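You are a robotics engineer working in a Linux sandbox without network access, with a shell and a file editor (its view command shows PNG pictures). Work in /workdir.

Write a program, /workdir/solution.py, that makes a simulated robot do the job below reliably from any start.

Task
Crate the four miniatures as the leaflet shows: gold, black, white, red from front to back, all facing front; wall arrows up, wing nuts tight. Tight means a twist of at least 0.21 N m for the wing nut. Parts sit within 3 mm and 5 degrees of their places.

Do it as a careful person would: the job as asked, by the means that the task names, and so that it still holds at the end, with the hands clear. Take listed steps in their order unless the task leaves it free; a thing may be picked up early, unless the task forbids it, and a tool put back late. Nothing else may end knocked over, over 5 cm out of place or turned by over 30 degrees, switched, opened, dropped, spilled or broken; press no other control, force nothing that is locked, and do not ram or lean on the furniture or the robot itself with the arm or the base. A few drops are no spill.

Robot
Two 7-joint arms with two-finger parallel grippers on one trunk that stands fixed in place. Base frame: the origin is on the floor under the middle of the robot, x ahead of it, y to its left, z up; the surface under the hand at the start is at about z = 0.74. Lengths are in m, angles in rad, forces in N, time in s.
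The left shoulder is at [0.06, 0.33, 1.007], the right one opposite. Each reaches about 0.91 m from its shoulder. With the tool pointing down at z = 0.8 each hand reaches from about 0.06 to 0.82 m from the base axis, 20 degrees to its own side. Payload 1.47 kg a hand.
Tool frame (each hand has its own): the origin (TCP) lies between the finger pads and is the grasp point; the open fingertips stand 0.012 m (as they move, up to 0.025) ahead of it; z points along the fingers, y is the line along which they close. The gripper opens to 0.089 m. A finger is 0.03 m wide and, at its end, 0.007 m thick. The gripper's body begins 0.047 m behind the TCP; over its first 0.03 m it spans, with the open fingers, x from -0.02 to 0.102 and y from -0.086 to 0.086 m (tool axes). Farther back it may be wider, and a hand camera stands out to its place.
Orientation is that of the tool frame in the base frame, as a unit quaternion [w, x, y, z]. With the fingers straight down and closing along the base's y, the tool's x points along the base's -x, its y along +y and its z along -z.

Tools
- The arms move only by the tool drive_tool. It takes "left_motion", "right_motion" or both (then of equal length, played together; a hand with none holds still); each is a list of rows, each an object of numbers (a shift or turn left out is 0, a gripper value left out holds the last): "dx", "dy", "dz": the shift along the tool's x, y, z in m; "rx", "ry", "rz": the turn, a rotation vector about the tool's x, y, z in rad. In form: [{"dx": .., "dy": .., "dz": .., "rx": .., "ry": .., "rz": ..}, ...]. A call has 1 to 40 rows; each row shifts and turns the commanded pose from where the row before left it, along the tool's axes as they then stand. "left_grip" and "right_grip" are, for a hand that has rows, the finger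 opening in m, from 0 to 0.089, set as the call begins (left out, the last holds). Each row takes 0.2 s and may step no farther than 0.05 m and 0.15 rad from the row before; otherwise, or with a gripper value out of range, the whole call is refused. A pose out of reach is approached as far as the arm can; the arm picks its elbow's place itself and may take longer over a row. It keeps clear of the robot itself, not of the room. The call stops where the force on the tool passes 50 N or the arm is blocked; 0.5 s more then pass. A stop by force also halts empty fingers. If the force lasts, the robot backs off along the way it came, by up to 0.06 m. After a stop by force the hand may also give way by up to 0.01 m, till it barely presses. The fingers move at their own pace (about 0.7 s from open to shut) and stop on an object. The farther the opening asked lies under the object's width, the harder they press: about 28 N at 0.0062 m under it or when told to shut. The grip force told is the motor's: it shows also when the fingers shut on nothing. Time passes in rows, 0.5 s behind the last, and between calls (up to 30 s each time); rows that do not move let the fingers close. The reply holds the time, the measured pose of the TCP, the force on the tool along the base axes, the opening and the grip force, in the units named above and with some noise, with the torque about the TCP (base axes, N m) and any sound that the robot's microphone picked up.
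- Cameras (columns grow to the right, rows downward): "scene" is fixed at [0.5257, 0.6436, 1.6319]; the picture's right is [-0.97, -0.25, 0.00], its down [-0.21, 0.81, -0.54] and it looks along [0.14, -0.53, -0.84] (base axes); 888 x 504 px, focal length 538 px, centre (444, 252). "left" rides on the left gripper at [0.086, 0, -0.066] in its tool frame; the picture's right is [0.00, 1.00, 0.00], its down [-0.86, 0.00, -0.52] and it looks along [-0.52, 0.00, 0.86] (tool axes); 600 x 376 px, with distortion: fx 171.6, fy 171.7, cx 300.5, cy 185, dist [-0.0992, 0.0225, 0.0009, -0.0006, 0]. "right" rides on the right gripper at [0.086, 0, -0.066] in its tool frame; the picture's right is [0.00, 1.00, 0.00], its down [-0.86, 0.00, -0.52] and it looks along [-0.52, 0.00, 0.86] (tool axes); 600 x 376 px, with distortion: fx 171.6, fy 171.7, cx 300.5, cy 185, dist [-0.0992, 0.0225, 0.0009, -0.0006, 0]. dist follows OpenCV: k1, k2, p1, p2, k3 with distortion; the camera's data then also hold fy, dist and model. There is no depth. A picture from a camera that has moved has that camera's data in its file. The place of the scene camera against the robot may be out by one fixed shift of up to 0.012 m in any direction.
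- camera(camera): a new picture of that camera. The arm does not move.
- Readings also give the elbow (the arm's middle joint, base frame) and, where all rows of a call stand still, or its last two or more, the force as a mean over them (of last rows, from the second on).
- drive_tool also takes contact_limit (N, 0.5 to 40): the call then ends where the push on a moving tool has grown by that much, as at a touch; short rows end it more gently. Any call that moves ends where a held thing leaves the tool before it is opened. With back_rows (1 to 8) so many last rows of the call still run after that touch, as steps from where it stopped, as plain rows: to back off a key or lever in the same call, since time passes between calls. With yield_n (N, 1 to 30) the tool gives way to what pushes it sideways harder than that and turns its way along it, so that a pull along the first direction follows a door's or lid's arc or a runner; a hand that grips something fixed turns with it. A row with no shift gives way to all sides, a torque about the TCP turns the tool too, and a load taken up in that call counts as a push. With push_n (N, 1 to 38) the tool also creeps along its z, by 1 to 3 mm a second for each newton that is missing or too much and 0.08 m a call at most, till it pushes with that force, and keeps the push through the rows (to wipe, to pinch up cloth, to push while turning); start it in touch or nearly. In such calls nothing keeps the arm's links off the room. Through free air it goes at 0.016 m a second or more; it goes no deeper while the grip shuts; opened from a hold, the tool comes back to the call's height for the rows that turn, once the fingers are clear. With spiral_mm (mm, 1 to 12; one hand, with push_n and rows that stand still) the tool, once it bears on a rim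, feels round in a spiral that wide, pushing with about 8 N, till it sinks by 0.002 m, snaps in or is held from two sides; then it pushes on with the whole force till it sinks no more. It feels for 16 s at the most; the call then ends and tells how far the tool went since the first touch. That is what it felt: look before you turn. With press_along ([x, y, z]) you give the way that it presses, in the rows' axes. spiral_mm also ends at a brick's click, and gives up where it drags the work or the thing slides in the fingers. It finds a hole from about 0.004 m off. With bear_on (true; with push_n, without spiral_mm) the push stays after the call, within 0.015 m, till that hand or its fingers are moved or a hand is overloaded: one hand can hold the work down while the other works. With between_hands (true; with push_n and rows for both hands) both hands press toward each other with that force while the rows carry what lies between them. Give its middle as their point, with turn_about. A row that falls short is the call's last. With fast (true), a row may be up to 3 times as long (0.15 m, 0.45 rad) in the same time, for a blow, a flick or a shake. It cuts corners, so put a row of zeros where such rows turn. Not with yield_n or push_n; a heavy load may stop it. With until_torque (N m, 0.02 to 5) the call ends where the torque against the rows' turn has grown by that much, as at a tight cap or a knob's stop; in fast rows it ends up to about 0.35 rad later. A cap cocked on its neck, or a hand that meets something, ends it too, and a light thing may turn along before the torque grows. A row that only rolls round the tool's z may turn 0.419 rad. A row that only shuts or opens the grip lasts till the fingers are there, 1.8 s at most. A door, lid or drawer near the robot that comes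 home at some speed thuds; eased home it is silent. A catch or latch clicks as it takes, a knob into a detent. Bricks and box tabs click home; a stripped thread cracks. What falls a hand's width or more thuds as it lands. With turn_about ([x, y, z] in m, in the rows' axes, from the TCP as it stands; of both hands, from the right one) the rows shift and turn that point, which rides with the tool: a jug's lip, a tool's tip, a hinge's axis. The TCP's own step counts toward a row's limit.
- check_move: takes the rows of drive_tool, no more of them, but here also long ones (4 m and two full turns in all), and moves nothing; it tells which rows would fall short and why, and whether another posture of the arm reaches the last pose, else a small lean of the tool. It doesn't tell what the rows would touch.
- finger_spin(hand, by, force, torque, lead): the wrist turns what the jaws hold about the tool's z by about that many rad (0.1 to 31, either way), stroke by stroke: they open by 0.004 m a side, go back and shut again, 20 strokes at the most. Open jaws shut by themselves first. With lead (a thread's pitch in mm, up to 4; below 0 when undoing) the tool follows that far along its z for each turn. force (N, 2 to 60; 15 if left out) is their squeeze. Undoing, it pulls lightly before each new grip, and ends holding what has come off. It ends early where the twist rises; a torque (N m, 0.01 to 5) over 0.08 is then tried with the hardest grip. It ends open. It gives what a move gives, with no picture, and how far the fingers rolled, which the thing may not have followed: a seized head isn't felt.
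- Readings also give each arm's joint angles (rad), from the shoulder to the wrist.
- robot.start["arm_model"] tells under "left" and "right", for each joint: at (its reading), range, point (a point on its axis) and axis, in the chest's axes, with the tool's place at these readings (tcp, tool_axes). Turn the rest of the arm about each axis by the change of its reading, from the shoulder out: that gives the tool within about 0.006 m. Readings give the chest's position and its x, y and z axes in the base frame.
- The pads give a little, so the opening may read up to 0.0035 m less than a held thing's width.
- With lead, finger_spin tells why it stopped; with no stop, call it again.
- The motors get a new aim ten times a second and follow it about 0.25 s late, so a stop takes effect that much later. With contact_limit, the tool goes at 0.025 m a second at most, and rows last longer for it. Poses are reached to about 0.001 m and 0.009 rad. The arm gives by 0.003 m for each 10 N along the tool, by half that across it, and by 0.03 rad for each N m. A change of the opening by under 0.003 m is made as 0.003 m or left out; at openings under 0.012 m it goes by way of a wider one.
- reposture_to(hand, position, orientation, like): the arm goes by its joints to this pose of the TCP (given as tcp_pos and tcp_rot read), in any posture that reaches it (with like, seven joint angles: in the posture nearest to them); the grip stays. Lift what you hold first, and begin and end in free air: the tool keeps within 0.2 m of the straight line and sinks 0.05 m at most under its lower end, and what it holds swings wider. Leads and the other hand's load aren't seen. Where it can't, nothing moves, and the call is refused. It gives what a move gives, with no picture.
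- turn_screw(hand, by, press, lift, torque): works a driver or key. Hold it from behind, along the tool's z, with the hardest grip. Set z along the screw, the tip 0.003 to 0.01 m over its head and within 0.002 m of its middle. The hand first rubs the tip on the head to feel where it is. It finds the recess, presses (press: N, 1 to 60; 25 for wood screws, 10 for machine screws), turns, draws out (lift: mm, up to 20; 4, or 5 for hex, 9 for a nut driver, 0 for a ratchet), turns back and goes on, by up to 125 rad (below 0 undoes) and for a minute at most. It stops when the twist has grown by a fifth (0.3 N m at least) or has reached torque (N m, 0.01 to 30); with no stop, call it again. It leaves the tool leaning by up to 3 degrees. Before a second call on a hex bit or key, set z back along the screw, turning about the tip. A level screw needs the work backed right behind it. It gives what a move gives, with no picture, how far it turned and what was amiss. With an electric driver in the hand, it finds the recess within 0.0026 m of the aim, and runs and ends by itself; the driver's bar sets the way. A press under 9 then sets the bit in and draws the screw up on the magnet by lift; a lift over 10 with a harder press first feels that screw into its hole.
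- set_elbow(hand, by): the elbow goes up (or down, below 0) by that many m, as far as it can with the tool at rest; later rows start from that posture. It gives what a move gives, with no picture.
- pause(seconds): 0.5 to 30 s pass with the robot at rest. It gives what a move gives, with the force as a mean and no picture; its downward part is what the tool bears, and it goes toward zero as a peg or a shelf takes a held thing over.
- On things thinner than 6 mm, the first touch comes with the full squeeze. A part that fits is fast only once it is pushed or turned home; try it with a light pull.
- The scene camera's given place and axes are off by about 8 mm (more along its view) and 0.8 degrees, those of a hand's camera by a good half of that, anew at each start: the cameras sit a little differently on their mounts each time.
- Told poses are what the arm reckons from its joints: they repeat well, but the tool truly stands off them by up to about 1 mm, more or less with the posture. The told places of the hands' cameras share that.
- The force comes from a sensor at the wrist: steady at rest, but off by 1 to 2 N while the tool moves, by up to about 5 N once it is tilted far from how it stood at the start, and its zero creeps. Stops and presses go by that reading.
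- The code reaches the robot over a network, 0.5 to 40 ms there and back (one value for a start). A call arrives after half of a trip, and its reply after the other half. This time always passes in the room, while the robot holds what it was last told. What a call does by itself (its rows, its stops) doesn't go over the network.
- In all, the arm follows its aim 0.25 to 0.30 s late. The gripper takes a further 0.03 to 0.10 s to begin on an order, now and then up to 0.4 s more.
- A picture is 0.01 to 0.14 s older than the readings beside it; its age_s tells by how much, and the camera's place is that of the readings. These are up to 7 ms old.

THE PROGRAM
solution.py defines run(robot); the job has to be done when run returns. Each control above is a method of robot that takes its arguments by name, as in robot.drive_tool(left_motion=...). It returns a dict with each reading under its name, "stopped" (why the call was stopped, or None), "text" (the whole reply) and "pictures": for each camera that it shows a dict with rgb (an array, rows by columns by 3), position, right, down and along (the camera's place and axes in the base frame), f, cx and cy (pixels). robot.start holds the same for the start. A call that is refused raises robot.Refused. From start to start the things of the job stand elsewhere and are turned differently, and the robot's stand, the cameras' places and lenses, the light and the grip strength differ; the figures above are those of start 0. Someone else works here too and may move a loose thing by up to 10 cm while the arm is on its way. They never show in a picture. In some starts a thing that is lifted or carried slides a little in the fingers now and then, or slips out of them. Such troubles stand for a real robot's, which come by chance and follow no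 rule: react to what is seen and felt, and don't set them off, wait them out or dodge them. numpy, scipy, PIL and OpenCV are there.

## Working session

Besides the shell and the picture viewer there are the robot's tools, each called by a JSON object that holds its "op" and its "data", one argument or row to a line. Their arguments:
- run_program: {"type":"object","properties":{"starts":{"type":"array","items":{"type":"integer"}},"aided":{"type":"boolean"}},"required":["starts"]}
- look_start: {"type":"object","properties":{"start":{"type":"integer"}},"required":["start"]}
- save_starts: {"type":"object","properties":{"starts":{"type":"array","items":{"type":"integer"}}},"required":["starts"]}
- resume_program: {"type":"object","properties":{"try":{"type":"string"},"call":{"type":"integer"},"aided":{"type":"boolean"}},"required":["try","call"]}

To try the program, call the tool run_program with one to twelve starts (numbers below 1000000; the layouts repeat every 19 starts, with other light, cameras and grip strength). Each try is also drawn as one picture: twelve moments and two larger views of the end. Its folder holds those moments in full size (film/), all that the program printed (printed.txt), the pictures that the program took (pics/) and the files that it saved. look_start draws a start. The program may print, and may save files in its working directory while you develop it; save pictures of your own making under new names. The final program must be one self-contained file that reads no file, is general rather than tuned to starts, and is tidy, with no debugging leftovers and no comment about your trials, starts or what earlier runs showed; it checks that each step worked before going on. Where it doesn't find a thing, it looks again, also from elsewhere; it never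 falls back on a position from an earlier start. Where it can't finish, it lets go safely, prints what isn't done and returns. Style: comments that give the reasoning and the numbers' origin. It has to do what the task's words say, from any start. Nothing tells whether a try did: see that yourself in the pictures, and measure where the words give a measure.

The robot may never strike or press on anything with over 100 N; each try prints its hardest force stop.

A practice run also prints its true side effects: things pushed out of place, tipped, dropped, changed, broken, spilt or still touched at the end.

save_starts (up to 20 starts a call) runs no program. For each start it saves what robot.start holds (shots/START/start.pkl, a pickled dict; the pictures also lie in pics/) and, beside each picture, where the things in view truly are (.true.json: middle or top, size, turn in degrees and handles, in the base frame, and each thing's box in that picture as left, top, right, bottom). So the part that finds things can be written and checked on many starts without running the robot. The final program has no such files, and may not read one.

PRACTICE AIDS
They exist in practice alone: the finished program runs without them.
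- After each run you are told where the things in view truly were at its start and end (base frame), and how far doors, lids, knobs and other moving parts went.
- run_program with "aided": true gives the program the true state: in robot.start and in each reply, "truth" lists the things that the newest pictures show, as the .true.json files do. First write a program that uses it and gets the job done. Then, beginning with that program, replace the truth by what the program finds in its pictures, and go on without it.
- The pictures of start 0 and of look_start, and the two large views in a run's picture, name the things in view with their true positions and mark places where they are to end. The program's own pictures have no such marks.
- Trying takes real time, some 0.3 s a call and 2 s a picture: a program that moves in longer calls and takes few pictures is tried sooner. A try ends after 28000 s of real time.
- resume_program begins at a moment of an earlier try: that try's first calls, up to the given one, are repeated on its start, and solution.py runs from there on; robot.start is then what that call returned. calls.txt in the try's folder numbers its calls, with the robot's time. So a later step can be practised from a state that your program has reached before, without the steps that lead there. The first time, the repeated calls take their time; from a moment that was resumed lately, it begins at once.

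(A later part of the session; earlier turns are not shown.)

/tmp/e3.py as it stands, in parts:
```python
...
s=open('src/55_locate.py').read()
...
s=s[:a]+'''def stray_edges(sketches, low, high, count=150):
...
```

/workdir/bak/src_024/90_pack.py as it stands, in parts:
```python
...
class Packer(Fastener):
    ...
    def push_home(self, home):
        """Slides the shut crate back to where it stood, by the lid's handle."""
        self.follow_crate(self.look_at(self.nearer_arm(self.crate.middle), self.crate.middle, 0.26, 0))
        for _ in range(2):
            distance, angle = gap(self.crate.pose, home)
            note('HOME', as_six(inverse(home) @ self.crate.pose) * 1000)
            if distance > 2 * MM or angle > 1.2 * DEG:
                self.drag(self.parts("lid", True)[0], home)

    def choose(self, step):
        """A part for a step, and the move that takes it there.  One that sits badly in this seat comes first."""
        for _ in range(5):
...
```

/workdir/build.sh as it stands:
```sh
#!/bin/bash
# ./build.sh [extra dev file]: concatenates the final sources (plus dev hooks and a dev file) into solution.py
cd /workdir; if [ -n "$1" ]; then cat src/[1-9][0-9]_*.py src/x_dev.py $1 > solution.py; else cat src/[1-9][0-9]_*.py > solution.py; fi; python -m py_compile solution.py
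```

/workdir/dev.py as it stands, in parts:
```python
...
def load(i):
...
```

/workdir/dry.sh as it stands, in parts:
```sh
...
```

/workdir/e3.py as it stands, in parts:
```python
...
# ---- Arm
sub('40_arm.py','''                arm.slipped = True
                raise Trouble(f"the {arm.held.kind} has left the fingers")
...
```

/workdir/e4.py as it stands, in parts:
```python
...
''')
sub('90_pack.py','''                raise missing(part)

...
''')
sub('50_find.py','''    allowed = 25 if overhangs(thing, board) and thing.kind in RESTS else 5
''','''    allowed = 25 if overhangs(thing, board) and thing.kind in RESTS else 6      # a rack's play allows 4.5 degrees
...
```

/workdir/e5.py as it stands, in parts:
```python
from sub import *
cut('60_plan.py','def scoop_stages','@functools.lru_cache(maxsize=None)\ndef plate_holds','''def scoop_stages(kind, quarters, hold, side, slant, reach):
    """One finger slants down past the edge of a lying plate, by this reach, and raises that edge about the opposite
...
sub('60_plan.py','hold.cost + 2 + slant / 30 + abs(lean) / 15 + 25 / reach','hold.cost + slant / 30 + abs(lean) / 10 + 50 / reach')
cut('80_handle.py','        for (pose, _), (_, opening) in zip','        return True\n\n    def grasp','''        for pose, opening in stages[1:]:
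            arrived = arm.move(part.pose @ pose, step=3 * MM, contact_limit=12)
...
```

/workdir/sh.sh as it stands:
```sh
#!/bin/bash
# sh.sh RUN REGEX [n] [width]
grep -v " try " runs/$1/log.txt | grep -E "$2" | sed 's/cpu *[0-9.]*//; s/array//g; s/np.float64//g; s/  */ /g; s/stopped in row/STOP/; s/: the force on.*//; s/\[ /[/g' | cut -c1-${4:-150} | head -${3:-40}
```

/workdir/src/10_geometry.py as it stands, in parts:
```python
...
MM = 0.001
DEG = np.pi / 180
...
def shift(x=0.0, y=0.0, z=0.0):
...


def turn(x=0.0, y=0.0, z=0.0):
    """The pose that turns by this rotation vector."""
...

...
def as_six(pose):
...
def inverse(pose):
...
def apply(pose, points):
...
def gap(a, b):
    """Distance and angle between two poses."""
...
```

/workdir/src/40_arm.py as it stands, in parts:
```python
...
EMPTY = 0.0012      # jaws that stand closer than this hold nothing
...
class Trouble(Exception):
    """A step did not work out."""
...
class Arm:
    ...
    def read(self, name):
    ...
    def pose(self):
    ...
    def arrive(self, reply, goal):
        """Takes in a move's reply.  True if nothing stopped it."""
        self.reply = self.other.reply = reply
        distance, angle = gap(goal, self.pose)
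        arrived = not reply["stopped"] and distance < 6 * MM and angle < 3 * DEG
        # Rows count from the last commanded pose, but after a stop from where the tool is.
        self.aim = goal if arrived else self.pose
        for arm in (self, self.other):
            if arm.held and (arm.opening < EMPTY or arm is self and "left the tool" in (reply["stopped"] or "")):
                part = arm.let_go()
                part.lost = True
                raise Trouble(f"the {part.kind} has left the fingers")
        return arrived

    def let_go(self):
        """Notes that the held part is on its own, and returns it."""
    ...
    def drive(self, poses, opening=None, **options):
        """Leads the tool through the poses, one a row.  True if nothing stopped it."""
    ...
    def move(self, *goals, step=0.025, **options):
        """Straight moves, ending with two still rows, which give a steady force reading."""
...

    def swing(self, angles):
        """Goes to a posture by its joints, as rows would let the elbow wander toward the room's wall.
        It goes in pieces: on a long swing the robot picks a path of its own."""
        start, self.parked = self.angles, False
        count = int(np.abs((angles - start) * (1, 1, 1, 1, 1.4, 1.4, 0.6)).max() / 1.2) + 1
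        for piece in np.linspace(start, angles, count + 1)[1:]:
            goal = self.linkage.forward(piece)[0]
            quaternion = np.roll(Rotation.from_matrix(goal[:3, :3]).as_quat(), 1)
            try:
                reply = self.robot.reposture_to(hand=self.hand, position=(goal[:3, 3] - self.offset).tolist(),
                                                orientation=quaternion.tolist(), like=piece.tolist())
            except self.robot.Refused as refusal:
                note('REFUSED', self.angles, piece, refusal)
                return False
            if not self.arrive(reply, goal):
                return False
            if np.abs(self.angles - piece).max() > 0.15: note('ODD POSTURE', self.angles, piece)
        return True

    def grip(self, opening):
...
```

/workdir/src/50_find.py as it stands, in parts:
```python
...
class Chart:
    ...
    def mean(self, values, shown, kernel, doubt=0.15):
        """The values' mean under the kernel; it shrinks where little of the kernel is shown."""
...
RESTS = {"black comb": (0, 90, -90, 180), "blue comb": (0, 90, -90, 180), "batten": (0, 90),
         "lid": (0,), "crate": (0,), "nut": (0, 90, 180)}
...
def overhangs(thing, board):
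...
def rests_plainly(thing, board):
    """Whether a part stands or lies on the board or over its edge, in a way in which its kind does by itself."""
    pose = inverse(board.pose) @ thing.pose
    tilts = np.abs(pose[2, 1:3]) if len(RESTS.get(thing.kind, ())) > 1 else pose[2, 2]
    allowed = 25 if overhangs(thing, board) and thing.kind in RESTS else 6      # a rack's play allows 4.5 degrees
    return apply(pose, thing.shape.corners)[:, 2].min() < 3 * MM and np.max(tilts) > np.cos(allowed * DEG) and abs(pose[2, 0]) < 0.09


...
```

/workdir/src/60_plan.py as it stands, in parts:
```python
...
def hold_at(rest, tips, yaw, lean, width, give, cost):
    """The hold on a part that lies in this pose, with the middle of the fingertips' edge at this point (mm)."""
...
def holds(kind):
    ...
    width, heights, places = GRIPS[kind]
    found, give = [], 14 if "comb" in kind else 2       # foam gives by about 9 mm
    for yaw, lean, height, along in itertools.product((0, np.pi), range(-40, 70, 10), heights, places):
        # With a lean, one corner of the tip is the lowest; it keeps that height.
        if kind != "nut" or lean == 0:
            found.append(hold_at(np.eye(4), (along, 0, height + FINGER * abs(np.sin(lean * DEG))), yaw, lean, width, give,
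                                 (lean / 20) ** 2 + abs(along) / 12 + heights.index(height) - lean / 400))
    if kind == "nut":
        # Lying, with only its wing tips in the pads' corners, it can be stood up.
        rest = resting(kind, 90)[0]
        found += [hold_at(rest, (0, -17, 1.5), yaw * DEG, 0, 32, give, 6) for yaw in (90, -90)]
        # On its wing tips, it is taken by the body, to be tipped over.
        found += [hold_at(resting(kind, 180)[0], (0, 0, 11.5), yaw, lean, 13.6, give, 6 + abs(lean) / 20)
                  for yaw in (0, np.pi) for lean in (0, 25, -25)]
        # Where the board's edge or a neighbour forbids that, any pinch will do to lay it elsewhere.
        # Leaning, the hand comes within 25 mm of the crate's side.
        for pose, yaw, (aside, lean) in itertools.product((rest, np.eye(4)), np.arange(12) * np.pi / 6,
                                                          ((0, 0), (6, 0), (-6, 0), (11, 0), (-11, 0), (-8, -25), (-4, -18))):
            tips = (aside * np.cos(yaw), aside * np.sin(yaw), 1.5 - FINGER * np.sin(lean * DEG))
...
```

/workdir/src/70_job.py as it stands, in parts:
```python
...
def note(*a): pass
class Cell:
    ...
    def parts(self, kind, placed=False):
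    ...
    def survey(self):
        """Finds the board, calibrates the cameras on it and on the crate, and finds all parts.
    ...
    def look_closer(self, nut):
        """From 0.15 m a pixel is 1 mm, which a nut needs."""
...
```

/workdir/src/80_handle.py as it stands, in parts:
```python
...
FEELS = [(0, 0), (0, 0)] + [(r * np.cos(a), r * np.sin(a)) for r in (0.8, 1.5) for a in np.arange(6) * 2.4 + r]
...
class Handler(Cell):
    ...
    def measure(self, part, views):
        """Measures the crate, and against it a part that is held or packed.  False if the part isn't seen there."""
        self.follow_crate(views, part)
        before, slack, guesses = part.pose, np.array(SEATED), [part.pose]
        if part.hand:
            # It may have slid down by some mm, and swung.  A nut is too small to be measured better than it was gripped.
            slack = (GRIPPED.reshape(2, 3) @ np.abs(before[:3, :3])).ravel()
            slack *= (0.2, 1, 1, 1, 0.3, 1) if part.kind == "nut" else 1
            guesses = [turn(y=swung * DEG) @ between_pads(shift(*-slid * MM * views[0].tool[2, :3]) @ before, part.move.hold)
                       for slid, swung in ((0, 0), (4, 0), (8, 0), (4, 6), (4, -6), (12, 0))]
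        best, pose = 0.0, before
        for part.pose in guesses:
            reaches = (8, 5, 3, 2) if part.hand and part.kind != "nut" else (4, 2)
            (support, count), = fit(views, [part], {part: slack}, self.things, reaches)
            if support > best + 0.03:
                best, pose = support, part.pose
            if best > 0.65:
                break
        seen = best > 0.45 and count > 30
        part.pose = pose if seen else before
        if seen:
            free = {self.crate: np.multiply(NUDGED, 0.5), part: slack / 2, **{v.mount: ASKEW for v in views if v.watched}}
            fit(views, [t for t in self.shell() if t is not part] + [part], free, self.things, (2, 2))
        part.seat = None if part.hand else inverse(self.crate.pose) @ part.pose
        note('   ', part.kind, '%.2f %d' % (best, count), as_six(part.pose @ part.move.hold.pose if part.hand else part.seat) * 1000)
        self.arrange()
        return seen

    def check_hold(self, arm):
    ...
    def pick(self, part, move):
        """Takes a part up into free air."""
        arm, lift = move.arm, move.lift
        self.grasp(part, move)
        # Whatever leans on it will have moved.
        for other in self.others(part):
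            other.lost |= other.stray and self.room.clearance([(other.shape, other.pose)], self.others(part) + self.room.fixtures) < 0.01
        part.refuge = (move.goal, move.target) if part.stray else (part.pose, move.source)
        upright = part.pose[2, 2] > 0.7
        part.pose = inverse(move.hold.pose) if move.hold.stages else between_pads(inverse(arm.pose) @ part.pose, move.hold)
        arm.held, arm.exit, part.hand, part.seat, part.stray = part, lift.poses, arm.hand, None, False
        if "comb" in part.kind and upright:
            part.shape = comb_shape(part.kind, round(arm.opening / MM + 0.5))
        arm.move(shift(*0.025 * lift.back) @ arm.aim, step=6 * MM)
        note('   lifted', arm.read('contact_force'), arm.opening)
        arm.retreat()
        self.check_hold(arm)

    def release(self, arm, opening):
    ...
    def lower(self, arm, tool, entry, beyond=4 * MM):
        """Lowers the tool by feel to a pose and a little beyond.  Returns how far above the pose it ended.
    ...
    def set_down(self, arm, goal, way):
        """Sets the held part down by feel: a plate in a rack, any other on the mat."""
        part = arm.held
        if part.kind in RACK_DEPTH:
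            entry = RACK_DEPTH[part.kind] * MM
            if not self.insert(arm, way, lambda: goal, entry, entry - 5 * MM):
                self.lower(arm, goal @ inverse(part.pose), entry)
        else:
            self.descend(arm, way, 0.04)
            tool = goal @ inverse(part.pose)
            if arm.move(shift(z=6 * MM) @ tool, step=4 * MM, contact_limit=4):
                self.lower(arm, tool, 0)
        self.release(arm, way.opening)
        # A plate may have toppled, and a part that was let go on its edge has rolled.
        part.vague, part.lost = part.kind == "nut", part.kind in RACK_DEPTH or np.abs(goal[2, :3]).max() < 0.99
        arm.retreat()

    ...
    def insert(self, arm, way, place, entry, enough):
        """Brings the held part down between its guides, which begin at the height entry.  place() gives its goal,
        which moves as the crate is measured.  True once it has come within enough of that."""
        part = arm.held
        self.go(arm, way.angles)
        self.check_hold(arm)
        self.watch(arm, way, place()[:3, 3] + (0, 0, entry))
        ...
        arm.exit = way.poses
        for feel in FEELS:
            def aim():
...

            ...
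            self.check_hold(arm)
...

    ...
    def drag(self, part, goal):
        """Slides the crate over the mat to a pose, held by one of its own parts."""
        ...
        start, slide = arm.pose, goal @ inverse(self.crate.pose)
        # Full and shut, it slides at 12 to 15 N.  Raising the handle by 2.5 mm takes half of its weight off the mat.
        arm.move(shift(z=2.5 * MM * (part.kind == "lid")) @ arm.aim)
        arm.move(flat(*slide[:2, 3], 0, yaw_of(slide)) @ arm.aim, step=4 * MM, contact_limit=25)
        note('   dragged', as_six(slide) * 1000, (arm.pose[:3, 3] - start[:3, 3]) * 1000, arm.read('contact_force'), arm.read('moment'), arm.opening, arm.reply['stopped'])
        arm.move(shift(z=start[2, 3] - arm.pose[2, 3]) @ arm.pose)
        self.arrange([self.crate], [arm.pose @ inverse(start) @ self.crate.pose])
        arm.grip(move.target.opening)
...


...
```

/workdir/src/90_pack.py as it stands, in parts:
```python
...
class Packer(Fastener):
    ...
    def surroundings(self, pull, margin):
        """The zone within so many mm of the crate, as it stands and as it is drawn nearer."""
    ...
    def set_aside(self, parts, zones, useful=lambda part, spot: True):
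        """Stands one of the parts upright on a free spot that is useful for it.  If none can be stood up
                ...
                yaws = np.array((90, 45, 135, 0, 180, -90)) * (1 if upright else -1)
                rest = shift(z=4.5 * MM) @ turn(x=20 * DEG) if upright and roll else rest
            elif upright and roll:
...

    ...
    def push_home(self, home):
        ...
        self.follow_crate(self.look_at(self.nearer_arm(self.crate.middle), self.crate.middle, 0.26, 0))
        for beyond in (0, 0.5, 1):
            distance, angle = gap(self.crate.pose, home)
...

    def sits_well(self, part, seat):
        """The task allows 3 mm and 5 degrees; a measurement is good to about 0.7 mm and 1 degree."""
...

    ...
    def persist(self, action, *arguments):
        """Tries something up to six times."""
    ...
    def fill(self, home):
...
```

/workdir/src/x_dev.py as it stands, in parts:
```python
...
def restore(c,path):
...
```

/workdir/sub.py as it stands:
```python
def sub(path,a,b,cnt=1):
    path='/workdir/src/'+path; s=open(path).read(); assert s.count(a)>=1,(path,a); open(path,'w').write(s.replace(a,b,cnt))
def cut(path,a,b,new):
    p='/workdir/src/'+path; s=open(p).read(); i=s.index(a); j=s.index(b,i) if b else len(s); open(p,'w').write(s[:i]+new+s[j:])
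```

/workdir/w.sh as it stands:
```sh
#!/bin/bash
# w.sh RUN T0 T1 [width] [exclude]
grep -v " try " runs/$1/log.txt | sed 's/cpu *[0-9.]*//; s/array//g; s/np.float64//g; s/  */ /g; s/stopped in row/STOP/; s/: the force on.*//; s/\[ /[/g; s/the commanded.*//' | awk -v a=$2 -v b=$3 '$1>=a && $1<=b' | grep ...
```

```bash
cd /workdir && python - <<'E'
from sub import *
sub('40_arm.py',"            if np.abs(self.angles - piece).max() > 0.15: note('ODD POSTURE', self.angles, piece)\n","")
sub('40_arm.py','''    def swing(self, angles):''','''    def spiral(self):
        """Feels round on a rim for the way down, up to 4 mm aside."""
        self.drive([self.aim] * 2, push_n=4, spiral_mm=4)
        note('   spiral', self.reply['text'][-420:].replace('\\n', ' '))
        # The arm's give of 0.3 mm for each newton lies between the tool and its commanded pose.
        self.aim = self.pose @ shift(z=0.3 * MM * self.read("contact_force")[2])

    def swing(self, angles):''')
sub('80_handle.py','''for slid, swung in ((0, 0), (4, 0), (8, 0), (4, 6), (4, -6), (12, 0))]''','''for slid, swung in ((0, 0), (4, 0), (8, 0), (4, 6), (4, -6), (12, 0))[:2 if part.kind == "nut" else 6]]''')
sub('80_handle.py','''            self.check_hold(arm)
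            if height < enough:''','''            if part.kind == "nut" and height > enough:
                # By now the crate is heavy enough not to be dragged along.
                before = arm.pose
                arm.spiral()
                height = arm.pose[2, 3] - tool[2, 3]
                note('   spiralled', (arm.pose - before)[:3, 3] * 1000, height * 1000, arm.read('contact_force'))
            self.check_hold(arm)
            if height < enough:''')
sub('80_handle.py','for feel in FEELS:','for feel in FEELS[:3 if part.kind == "nut" else None]:')
sub('80_handle.py','''        # Full and shut, it slides at 12 to 15 N.  Raising the handle by 2.5 mm takes half of its weight off the mat.
        arm.move(shift(z=2.5 * MM * (part.kind == "lid")) @ arm.aim)''','''        # Pushed at the lid's height it would tip, so once shut it is carried just clear of the mat.
        # It weighs 12 N, for which the arm gives by 4 mm.
        arm.move(shift(z=9 * MM * (part.kind == "lid")) @ arm.aim, step=2 * MM)
        note('   raised', (arm.pose - start)[:3, 3] * 1000, arm.read('contact_force'), arm.read('moment'))''')
sub('80_handle.py','''        arm.move(shift(z=start[2, 3] - arm.pose[2, 3]) @ arm.pose)
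''','''        arm.move(shift(z=start[2, 3] - arm.aim[2, 3]) @ arm.aim, step=MM)
        note('   set', (arm.pose - start)[:3, 3] * 1000, arm.read('contact_force'), arm.read('moment'))
''')
cut('90_pack.py','        for beyond in (0, 0.5, 1):','    def sits_well','''        for _ in range(2):
            distance, angle = gap(self.crate.pose, home)
            note('HOME', as_six(inverse(home) @ self.crate.pose) * 1000)
            if distance > 2.5 * MM or angle > 1.5 * DEG:
                self.drag(self.parts("lid", True)[0], home)
        note('HOME', as_six(inverse(home) @ self.crate.pose) * 1000)

''')
cut('50_find.py','    allowed = 25 if overhangs','    return apply(pose, thing.shape.corners)[:, 2]','''    # A rack's play allows 4.5 degrees.  A narrow part's roll is measured within 10, and may be 20 over the board's edge.
    allowed = 6 if thing.kind not in RESTS else 25 if overhangs(thing, board) else 14
''')
E
cat > src/x19.py <<'E'
# resume a full run from a saved step: RUN and STEP from /workdir/resume.txt
def run(robot):
    d,step,stop=open('/workdir/resume.txt').read().split()
    c=Packer(robot); note('CELL',c); restore(c,'/workdir/runs/%s/%s.pkl'%(d,step))
    home=[t for t in pickle.load(open('/workdir/runs/%s/survey.pkl'%d,'rb'))['things'] if t['kind']=='crate'][0]['pose']
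    for a in c.arms: a.parked=np.abs(a.angles-a.park).max()<.3
    sv=globals()['save']
    def save2(c,name):
        sv(c,name)
        if name==stop: raise SystemExit
    globals()['save']=save2
    try: c.fill(home)
    except SystemExit: pass
    except Exception: note(traceback.format_exc())
    sv(c,'end')
E
cat > rs.sh <<'E'
#!/bin/bash
# rs.sh RUN STEP STOP: builds the resume program and prints the call number
echo "$1 $2 $3" > resume.txt; ./build.sh src/x19.py; t=$(grep "SAVE $2\$" runs/$1/log.txt | awk '{print $1}'); awk -v t=$t '$2<=t+0.01{n=$1} END{print "call",n,"t",t}' runs/$1/calls.txt
E
chmod +x rs.sh; grep "SAVE step1[5-8]" runs/028_start92/log.txt | cut -c1-40; ./rs.sh 028_start92 step15 none
```

```text
1506.2 cpu196.9 SAVE step15
2034.9 cpu241.2 SAVE step16
2253.9 cpu245.8 SAVE step17
2639.1 cpu263.4 SAVE step18
call 738 t 1506.2
```

{"op": "resume_program", "data": {
  "try": "028_start92",
  "call": 738
}}

```text
start 92: the program ran to its end; ended at 1506 s after 0 calls; force stops 0; side effects: none; picture: runs/029_start92/film.png
truly, at the start (base frame, m): gold framed miniature middle [0.617, 0.27, 0.794], turned -90.0 degrees; crate wall middle [0.697, 0.435, 0.805], turned -90.0 degrees; black framed miniature middle [0.457, 0.27, 0.794], turned -90.0 degrees; crate wall middle [0.617, 0.435, 0.805], turned -90.0 degrees; white framed miniature middle [0.697, 0.27, 0.794], turned -90.0 degrees; crate wall middle [0.537, 0.435, 0.805], turned -90.0 degrees; red framed miniature middle [0.537, 0.27, 0.794], turned -90.0 degrees; crate wall middle [0.457, 0.435, 0.805], turned -90.0 degrees; black foam comb middle [0.492, -0.05, 0.762], turned -90.0 degrees; blue foam comb middle [0.682, -0.044, 0.761], turned -97.0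 degrees; lid batten middle [0.499, 0.085, 0.755], turned 0.0 degrees; black foam comb middle [0.492, -0.108, 0.762], turned -90.0 degrees; blue foam comb middle [0.657, -0.108, 0.761], turned -90.0 degrees; lid batten middle [0.447, 0.085, 0.755], turned 0.0 degrees; crate lid middle [0.604, -0.26, 0.763], turned 176.0 degrees; wing nut middle [0.477, -0.17, 0.758], turned 0.0 degrees
truly, at the end (base frame, m): gold framed miniature middle [0.52, 0.085, 0.826], turned -90.0 degrees; crate wall middle [0.567, 0.161, 0.827], turned -180.0 degrees; black framed miniature middle [0.552, 0.086, 0.826], turned -90.0 degrees; crate wall middle [0.567, 0.009, 0.827], turned -180.0 degrees; white framed miniature middle [0.584, 0.086, 0.826], turned -90.0 degrees; crate wall middle [0.643, 0.085, 0.827], turned -90.0 degrees; red framed miniature middle [0.616, 0.085, 0.826], turned -90.0 degrees; crate wall middle [0.491, 0.085, 0.827], turned -90.0 degrees; black foam comb middle [0.567, 0.045, 0.784], turned -90.0 degrees; lid batten middle [0.568, 0.005, 0.895], turned 90.0 degrees; black foam comb middle [0.567, 0.125, 0.784], turned -90.0 degrees; blue foam comb middle [0.568, 0.045, 0.869], turned -90.0 degrees; lid batten middle [0.568, 0.166, 0.895], turned -90.0 degrees; crate lid middle [0.567, 0.085, 0.897], turned -90.0 degrees; wing nut middle [0.477, -0.17, 0.758], turned 0.0 degrees; wing nut middle [0.486, 0.005, 0.91], turned 54.0 degrees
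```

```bash
cd /workdir && ./sh.sh 029_start92 "spiral|TROUB|stop |feel|started|TIGHT|HOME|raised|dragged|  set|Error|blocked" 40 330
```

```text
1506.2 TROUBLE the crate can't be slid None [0.0189, 0.0192]
1506.2 TROUBLE the crate can't be slid None [0.0189, 0.0192]
1506.2 TROUBLE the crate can't be slid None [0.0189, 0.0192]
1506.2 TROUBLE the crate can't be slid None [0.0189, 0.0192]
1506.2 TROUBLE the crate can't be slid None [0.0189, 0.0192]
1506.2 TROUBLE the crate can't be slid None [0.0189, 0.0192]
```

```bash
cd /workdir && python - <<'E'
from sub import *
sub('x19.py',"    sv=globals()","    k=int(step[4:]) if step!='survey' else -1\n    if k>=9: c.draw_near=c.make_room=lambda:0\n    sv=globals()")
E
./rs.sh 028_start92 step15 none
```

```text
call 738 t 1506.2
```

{"op": "resume_program", "data": {
  "try": "028_start92",
  "call": 738
}}

```text
start 92: the program ran to its end; ended at 2388 s after 467 calls; force stops 0; side effects: none; picture: runs/030_start92/film.png
truly, at the start (base frame, m): gold framed miniature middle [0.617, 0.27, 0.794], turned -90.0 degrees; crate wall middle [0.697, 0.435, 0.805], turned -90.0 degrees; black framed miniature middle [0.457, 0.27, 0.794], turned -90.0 degrees; crate wall middle [0.617, 0.435, 0.805], turned -90.0 degrees; white framed miniature middle [0.697, 0.27, 0.794], turned -90.0 degrees; crate wall middle [0.537, 0.435, 0.805], turned -90.0 degrees; red framed miniature middle [0.537, 0.27, 0.794], turned -90.0 degrees; crate wall middle [0.457, 0.435, 0.805], turned -90.0 degrees; black foam comb middle [0.492, -0.05, 0.762], turned -90.0 degrees; blue foam comb middle [0.682, -0.044, 0.761], turned -97.0 degrees; lid batten middle [0.499, 0.085, 0.755], turned 0.0 degrees; black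 foam comb middle [0.492, -0.108, 0.762], turned -90.0 degrees; blue foam comb middle [0.657, -0.108, 0.761], turned -90.0 degrees; lid batten middle [0.447, 0.085, 0.755], turned 0.0 degrees; crate lid middle [0.604, -0.26, 0.763], turned 176.0 degrees; wing nut middle [0.477, -0.17, 0.758], turned 0.0 degrees
truly, at the end (base frame, m): crate wall middle [0.636, 0.163, 0.827], turned 180.0 degrees; crate wall middle [0.635, 0.01, 0.827], turned 180.0 degrees; crate wall middle [0.56, 0.087, 0.827], turned -90.0 degrees; lid batten middle [0.636, 0.007, 0.895], turned 90.0 degrees; lid batten middle [0.636, 0.168, 0.895], turned -90.0 degrees; crate lid middle [0.636, 0.087, 0.897], turned -90.0 degrees; wing nut middle [0.717, 0.167, 0.91], turned -33.0 degrees; wing nut middle [0.555, 0.007, 0.91], turned 54.0 degrees; wing nut middle [0.716, 0.006, 0.91], turned 52.0 degrees; wing nut middle [0.556, 0.168, 0.91], turned 51.0 degrees; crate base middle [0.636, 0.087, 0.831], turned -90.0 degrees; crating job board middle [0.577, 0.085, 0.754], turned -90.0 degrees; leaflet middle [0.928, 0.168, 0.873], turned -108.0 degrees
```

```bash
cd /workdir && ./sh.sh 030_start92 "spiral|TROUB|stop |feel|started|TIGHT|HOME|raised|dragged|  set|Error|blocked" 40 430
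```

```text
1566.1 stop [-0.32 -0.46 7.35] [-0.2 -0.3 1. ]
1570.5 spiral 0.733, 0.867, -2.595] right_elbow: [0.1751, -0.2852, 1.2781] left joints allow a turn about the tool's z of: [3.491, -2.967] the left tool went since the first touch: [-0.0028, -0.0005, -0.006] chest position: [0.0001, -0.0, 1.007] chest axes: [[1.0, 0.0, 0.0], [0.0, 1.0, 0.0], [0.0, 0.0, 1.0]] STOP 2 (left hand): it sank and bears again, or is held from two sides; the commanded pose is now the measured one
1570.5 spiralled [-2.6 -0.6 -6.1] 1.2543110102563038 [-1. 0.9 0.8]
1570.5 feel (0, 0)
1579.2 started [646.7 164.18 941.23] [-4.1 2. 3.1] [-0.16 -0.12 0.03] 0.0032 None
1723.6 TIGHT after 5.68 turns
1776.1 stop [-0.31 -0.95 1.72] [0. 0.4 0.1]
1776.1 feel (0, 0)
1782.9 started [484.43 164.91 939.64] [0.6 0. 0.9] [0.08 0.07 -0.02] 0.0027 None
1932.7 TIGHT after 5.70 turns
1976.5 stop [0.37 0.33 0.1 ] [0. 0.4 0.7]
2022.0 TROUBLE the nut is not where it should be None [0.0192, 0.0461]
2074.0 TROUBLE the nut is not where it should be None [0.0192, 0.0461]
2129.2 TROUBLE the nut is not where it should be None [0.0192, 0.0461]
2204.5 stop [-0.6 0.02 1.81] [-0.3 0.3 0.5]
2204.5 feel (0, 0)
2211.6 started [648.59 6.88 940.48] [0.9 -0.2 3.9] [0.04 0. 0.01] 0.0032 None
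2354.3 TIGHT after 5.71 turns
2363.0 HOME [-67.73 1.36 -0.02 1.06 0.59 19.92]
2377.4 raised [-0.3 0.5 3.4] [-0.4 1. -11.5] [-0.18 -0.11 0.02]
2381.9 dragged [66.63 14.57 0.74 1.48 0.44 -24.95] [68.6 1. 8.6] [-0.3 1.4 -11.5] [-0.24 -0.08 0.02] 0.0201 None
2384.9 set [69. 1. 0.4] [-0.1 1.8 -10.1] [-0.26 -0.04 0.01]
2388.4 HOME [0.85 1.68 -0.66 -1.72 -0.44 -0.67]
2388.4 HOME [0.85 1.68 -0.66 -1.72 -0.44 -0.67]
```

```bash
cd /workdir && python - <<'E'
from sub import *
cut('40_arm.py','    def spiral(self):','    def swing(self','')
sub('80_handle.py','''                # By now the crate is heavy enough not to be dragged along.
                before = arm.pose
                arm.spiral()''','''                # The robot's own search is quicker, and by now the crate is too heavy to be dragged along by it.
                before = arm.pose
                arm.drive([arm.aim] * 2, push_n=4, spiral_mm=4)''')
sub('80_handle.py','arm.move(shift(z=start[2, 3] - arm.aim[2, 3]) @ arm.aim, step=MM)','arm.move(shift(z=start[2, 3] - arm.aim[2, 3] - MM) @ arm.aim, step=MM)')
E
./w.sh 030_start92 1932 2180 150 "ODD|crate|stroke|watch|SAVE|stray|lowered" | cut -c1-135
```

```text
1932.7 TIGHT after 5.70 turns
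1935.4 ASIDE nut False 90 right cost 21.7 from [481.45 -363.59 746.57] to [445.82 -134.93 755.57]
1948.1 confirm 0.54 172 [-0.49 0.04 -0.9 0.03 -17.33 0.01] views 18
1954.0 down [0.3 -0.09 1.83 1.35 1.48 0.7 ] [0.2 -0.5 0.8] None q3 -0.04
1955.2 shut 17.7 [-0.6 -0.3 3.7] 27.6
1957.1 lifted [0.4 -0.1 0.6] 0.0177
1976.5 stop [0.37 0.33 0.1 ] [0. 0.4 0.7]
1977.4 open [0.3 -0.4 0.9]
1997.5 closer 0.28 [437.21 -134.55 755.67] -> [434.9 -137.34 756.26] x [-0.54 -0.83 -0.14] z [-0.84 0.53 0.09] [19, 20, 21]
1997.5 ASIDE nut True 90 right cost 6.0 from [434.9 -137.34 755.57] to [436.82 -134.93 753.27]
2011.5 confirm 0.53 155 [-0.16 0.18 -0.45 -0.41 66.62 -0.03] views 22
2017.4 down [-0.09 -0.14 2.44 -2.89 4.86 0.52] [0.3 -0.2 0.9] None q3 -0.02
2018.5 shut 0.0 [0. 0.1 2.6] 21.9
2022.0 TROUBLE the nut is not where it should be None [0.0192, 0.0461]
2035.6 nut 0.40
2035.6 SOUGHT nut [435.06 -137.97 755.57] (([465.07, -157.91, 755.52]), ([0.19, 0.98, -0.08])) [23, 24, 25, 26, 27]
2054.3 closer 0.35 [472.49 -152.87 754.78] -> [472.39 -153.01 754.79] x [-0.53 0.82 0.23] z [0.82 0.56 -0.1 ] [28, 29, 30]
2054.3 ASIDE nut True 90 right cost 6.0 from [472.39 -153.01 755.57] to [436.82 -134.93 753.27]
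2063.2 confirm 0.49 176 [0.63 -0.07 1.72 0.54 21.56 0.01] views 31
2069.1 down [0.43 -0.19 2.31 -1.91 -0.61 4.83] [0.2 -0.5 0.9] None q3 0.02
2070.5 shut 0.0 [-0.2 -0.7 1.5] 22.1
2074.0 TROUBLE the nut is not where it should be None [0.0192, 0.0461]
2086.4 nut 0.39
2086.4 SOUGHT nut [473.36 -151.36 755.57] (([450.93, -162.54, 755.71]), ([-0.26, 0.97, 0.01])) [32, 33, 34, 35, 36]
2105.4 closer 0.38 [453.01 -153.78 755.77] -> [452.84 -153.75 755.71] x [-0.95 0.23 -0.23] z [0.23 0.97 0.02] [37, 38, 39]
2105.4 ASIDE nut True 90 right cost 6.0 from [452.84 -153.75 755.57] to [436.82 -134.93 753.27]
2118.5 confirm 0.58 156 [0.16 0.13 -0.02 -0.48 30.25 -0.02] views 40
2124.4 down [0.21 -0.17 2.39 -1.55 -1.27 -1.12] [0.1 -0.3 0.9] None q3 -0.01
2125.3 shut 2.7 [-2.2 0.9 5.1] 24.8
2129.2 TROUBLE the nut is not where it should be None [0.0192, 0.0461]
2146.0 nut 0.50
2146.0 SOUGHT nut [452.41 -153.67 755.57] (([447.27, -174.78, 748.77]), ([-0., -0., 1.])) [41, 42, 43, 44, 45]
2165.5 closer 0.52 [447.23 -174.77 757.77] -> [447. -174.66 757.68] x [0.21 0.98 -0. ] z [0.01 -0. 1. ] [46, 47, 48]
2165.5 MOVE nut None right cost 0.0 lean 0 open 0.017 0.017 5 6 from [447. -174.66 757.77]
2174.6 confirm 0.68 151 [-0.33 -0.05 -0.05 -0.05 -0.03 -1.8 ] views 49
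```

```bash
cd /workdir && grep -h "left the fingers" runs/02[238]_*/log.txt | sed 's/cpu *[0-9.]*//; s/TROUBLE the//; s/has left the fingers//; s/the held thing left the tool; the commanded pose is now the measured one//; s/stopped in//; s/  */ /g' | cut -c1-90; ./w.sh 028_start85 1625 1700 140 "ODD|crate|stroke|watch|SAVE|stray|lowered"; ./w.sh 028_start91 2160 2230 140 "ODD|crate|stroke|watch|SAVE|stray|lowered"; ./w.sh 028_start81 2100 2165 140 "ODD|crate|stroke|watch|SAVE|stray|lowered"; sed -n '/^def tip_reach/,/^def [a-su-z].*_shape()/p' src/20_shapes.py | head -40
```

```text
 876.4 batten [None, None] [0.0344, 0.0126]
 207.0 miniature [' row 6 (left hand): ', None] [0.0, 0.0321]
1170.3 batten [' row 8 (left hand): ', None] [0.0, 0.0344]
 965.3 batten [' row 4 (left hand): ', None] [0.0, 0.0344]
2409.5 nut [None, ' row 6 (right hand): '] [0.0188, 0.0]
 133.1 black comb [None, ' row 7 (right hand): '] [0.0888, 0.0]
 610.3 blue comb [None, ' row 19 (right hand): '] [0.0224, 0.0]
1046.0 batten [None, None] [0.0188, 0.0]
 285.9 miniature [' row 5 (left hand): ', None] [0.0, 0.032]
 382.9 miniature [' row 6 (left hand): ', None] [0.0, 0.0403]
2293.1 nut [None, None] [0.0319, 0.0]
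 414.3 miniature [None, None] [0.0, 0.032]
1392.3 nut [None, ' row 7 (right hand): '] [0.0318, 0.0]
2158.6 nut row 8 (left hand): [0.0082, 0.0459]
2147.8 nut row 39 (right hand): [0.0187, 0.0]
1671.9 nut row 9 (right hand): [0.0319, 0.0]
2210.2 nut row 8 (right hand): [0.0192, 0.0]
1625.7 torque 0.35 idle 0.0 steps 19 roll 0.100 [-0.3 0.3 -0.4] 0.0133
1629.0 TIGHT after 5.67 turns
1631.7 ASIDE nut True 90 right cost 6.0 from [575. -174.25 755.43] to [487.22 -134.36 753.13]
1640.5 confirm 0.56 156 [0.07 0.23 0.31 -0.51 46.76 -0.04] views 167
1646.5 down [-0.06 0.34 2.28 -4.2 3.79 -0.34] [0.3 0.3 -0.2] None q3 0.03
1647.4 shut 31.2 [-0.4 -1. 1.9] 25.9
1649.4 lifted [0. 0.3 -0.9] 0.0312
1671.9 TROUBLE the nut has left the fingers STOP 9 (right hand): the held thing left the tool; 
1689.7 nut 0.29
1689.7 SOUGHT nut [490.01 -134.34 759.42] (([431.07, -126.63, 744.83]), ([-0.11, 0.99, -0.04])) [168, 169, 170, 171, 172]
2179.7 torque 0.31 idle 0.0 steps 11 roll 0.589 [-1.7 0.7 1.2] 0.0132
2183.6 TIGHT after 5.70 turns
2186.5 ASIDE nut True 90 right cost 6.0 from [443.52 -300.66 754.9 ] to [406.44 -134.4 752.6 ]
2198.0 confirm 0.59 156 [0.01 0.05 -0.81 -0.37 -51.13 0.04] views 198
2204.6 down [0.33 -0.29 2.24 -3.08 -2.55 -5.24] [0. 0.1 0. ] None q3 0.06
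2206.1 shut 31.6 [-0.8 0.3 2.7] 22.1
2208.3 lifted [-0.1 0.1 -0.4] 0.0316
2210.2 TROUBLE the nut has left the fingers STOP 8 (right hand): the held thing left the tool; 
2222.8 nut 0.46
2222.8 SOUGHT nut [444.53 -301.71 754.91] (([409.13, -304.77, 755.07]), ([0.17, 0.99, -0.01])) [199, 200, 201, 202, 203]
2101.7 torque 0.30 idle 0.01 steps 17 roll 2.138 [-4.3 4.7 2.8] 0.0133
2106.4 TIGHT after 5.69 turns
2109.4 ASIDE nut True 90 right cost 6.0 from [335.28 -255.57 755.57] to [447.15 -135.14 753.27]
2122.1 confirm 0.52 178 [-0.61 -0.1 1.33 0.7 -2.65 0.03] views 176
2128.9 down [-0.3 -0.18 2.49 -2.44 -3.74 -3.63] [0.4 -0.6 1.4] None q3 0.02
2130.1 shut 31.2 [-0.1 -0.9 3. ] 27.9
2132.2 lifted [0.3 -0.5 0.7] 0.0312
2147.8 TROUBLE the nut has left the fingers STOP 39 (right hand): the held thing left the tool; 
def tip_reach(opening):
    """How far the fingertips stand ahead of the TCP: they swing on 55 mm links,
    which gives the stated 12 mm when open and 25 mm when nearly shut."""
    return np.sqrt(0.055 ** 2 - (opening / 2 - 0.009) ** 2) - 0.030


@functools.lru_cache(maxsize=None)
def gripper_at(half, tip, camera):
    solids = [Solid([(x * sx, y * sy, z) for sx, sy in CORNERS
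                     for x, y, z in ((24, 52, -45), (40, 52, -160))], drawn=False)]
    if camera:      # with its stalk, and the block on the other side
        solids += [slab(((75, -72), (96, -60), (108, -81), (87, -94)), (-13, 13), drawn=False),
                   slab(((30, -125), (30, -108), (75, -76), (80, -88)), (-5, 5), drawn=False),
                   box((-56, -25), (-22, 22), (-120, -78), drawn=False)]
    for side in SIDES:
        def out(*ys):
            return [side * (half + y) for y in ys]

        knuckle = (list(itertools.product((-16, 16), out(1, 16), (tip - 38, tip - 58)))
                   + list(itertools.product((-10, 10), out(np.clip(88 - half, 42, 51)), (tip - 64, tip - 84)))
                   + list(itertools.product((-16, 16), (side * 15, side * 35), (-50,))))
        solids += [box((-15, 15), out(0, 7), (tip - 38, tip)),
                   box((-12, 12), out(7, 13), (tip - 38, tip - 12), drawn=False),
                   Solid(knuckle, drawn=False)]
    return Shape(solids, spacing=2.0)


def gripper_shape(opening, camera=True):
    """The gripper in the tool's frame; only the pads' edges are sharp enough to fit."""
    opening = round(max(opening, 0.0) * 4000) / 4000
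    return gripper_at(opening / 2 / MM, tip_reach(opening) / MM, camera)
```

```bash
cd /workdir && python - <<'E'
from sub import *
sub('60_plan.py','''        # Lying, with only its wing tips in the pads' corners, it can be stood up.''','''        # Lying, it can be stood up if taken by its wing tips, with the pads' sides 5 mm short of its base.''')
sub('60_plan.py','hold_at(rest, (0, -17, 1.5)','hold_at(rest, (0, -11, 1.5)')
sub('90_pack.py','shift(z=4.5 * MM) @ turn(x=20 * DEG)','shift(z=3.8 * MM) @ turn(x=20 * DEG)')
sub('80_handle.py','''                self.lower(arm, tool, 0)
''','''                # Pressed down, a nut would pivot on its wing tips.
                self.lower(arm, tool, 0, 4 * MM * (part.kind != "nut"))
''')
sub('40_arm.py','''            if arm.held and (arm.opening < EMPTY or arm is self and "left the tool" in (reply["stopped"] or "")):
                part = arm.let_go()
                part.lost = True
                raise Trouble(f"the {part.kind} has left the fingers")
''','''            if arm.held and arm.opening < EMPTY:
                part = arm.let_go()
                part.lost = True
                raise Trouble(f"the {part.kind} has left the fingers")
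        if self.held and "left the tool" in (reply["stopped"] or ""):
            # Shutting the fingers fully tells whether it is gone or has only tumbled between them.
            self.grip(0)
            raise Trouble(f"the {self.held.kind} has twisted in the fingers")
''')
E
cat > src/x20.py <<'E'
import glob
def load_survey(c,robot):
    for p in sorted(glob.glob('/workdir/runs/02[238]_start*/survey.pkl'))[::-1]:
        v=pickle.load(open(p.replace('survey.pkl','views/000.pkl'),'rb'))
        if np.abs(v['rgb'].astype(float)-robot.start['pictures']['left']['rgb']).mean()<3 and np.allclose(v['focal'][0],robot.start['pictures']['left']['f']):
            restore(c,p); note('FROM',p); return
    raise RuntimeError('no survey')
def run(robot):
    c=Packer(robot); note('CELL',c); load_survey(c,robot)
    def job(nut):
        if nut.vague: c.look_closer(nut)
        if nut.pose[2,2]>.7: return True
        return not c.set_aside([nut],[c.surroundings(0,52)])
    for nut in c.parts('nut'):
        try:
            for k in range(4):
                if c.persist(job,nut): break
            note('RESULT',k,nut.middle*1000,nut.pose[2,2])
        except Exception: note(traceback.format_exc())
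    note('SAVE','end')
E
./build.sh src/x20.py; ./dry.sh | grep -E "FAIL|NO" 
```

```text
3 |  NO WATCH black comb |  NO WATCH black comb | cpu 23 
8 |  NO WATCH black comb | NO ASIDE batten [([275, 224,])] | cpu 37 
16 | ASIDE blue comb 0 right from [681 -44] to [496 -45] | NO ASIDE batten [([446, 84,])] | NO ASIDE batten [([498, 84,])] | ASIDE batten 0 left from [446 84] to [436 -15] | ASIDE batten 0 right from [498 84] to [596 -65] | cpu 38 
```

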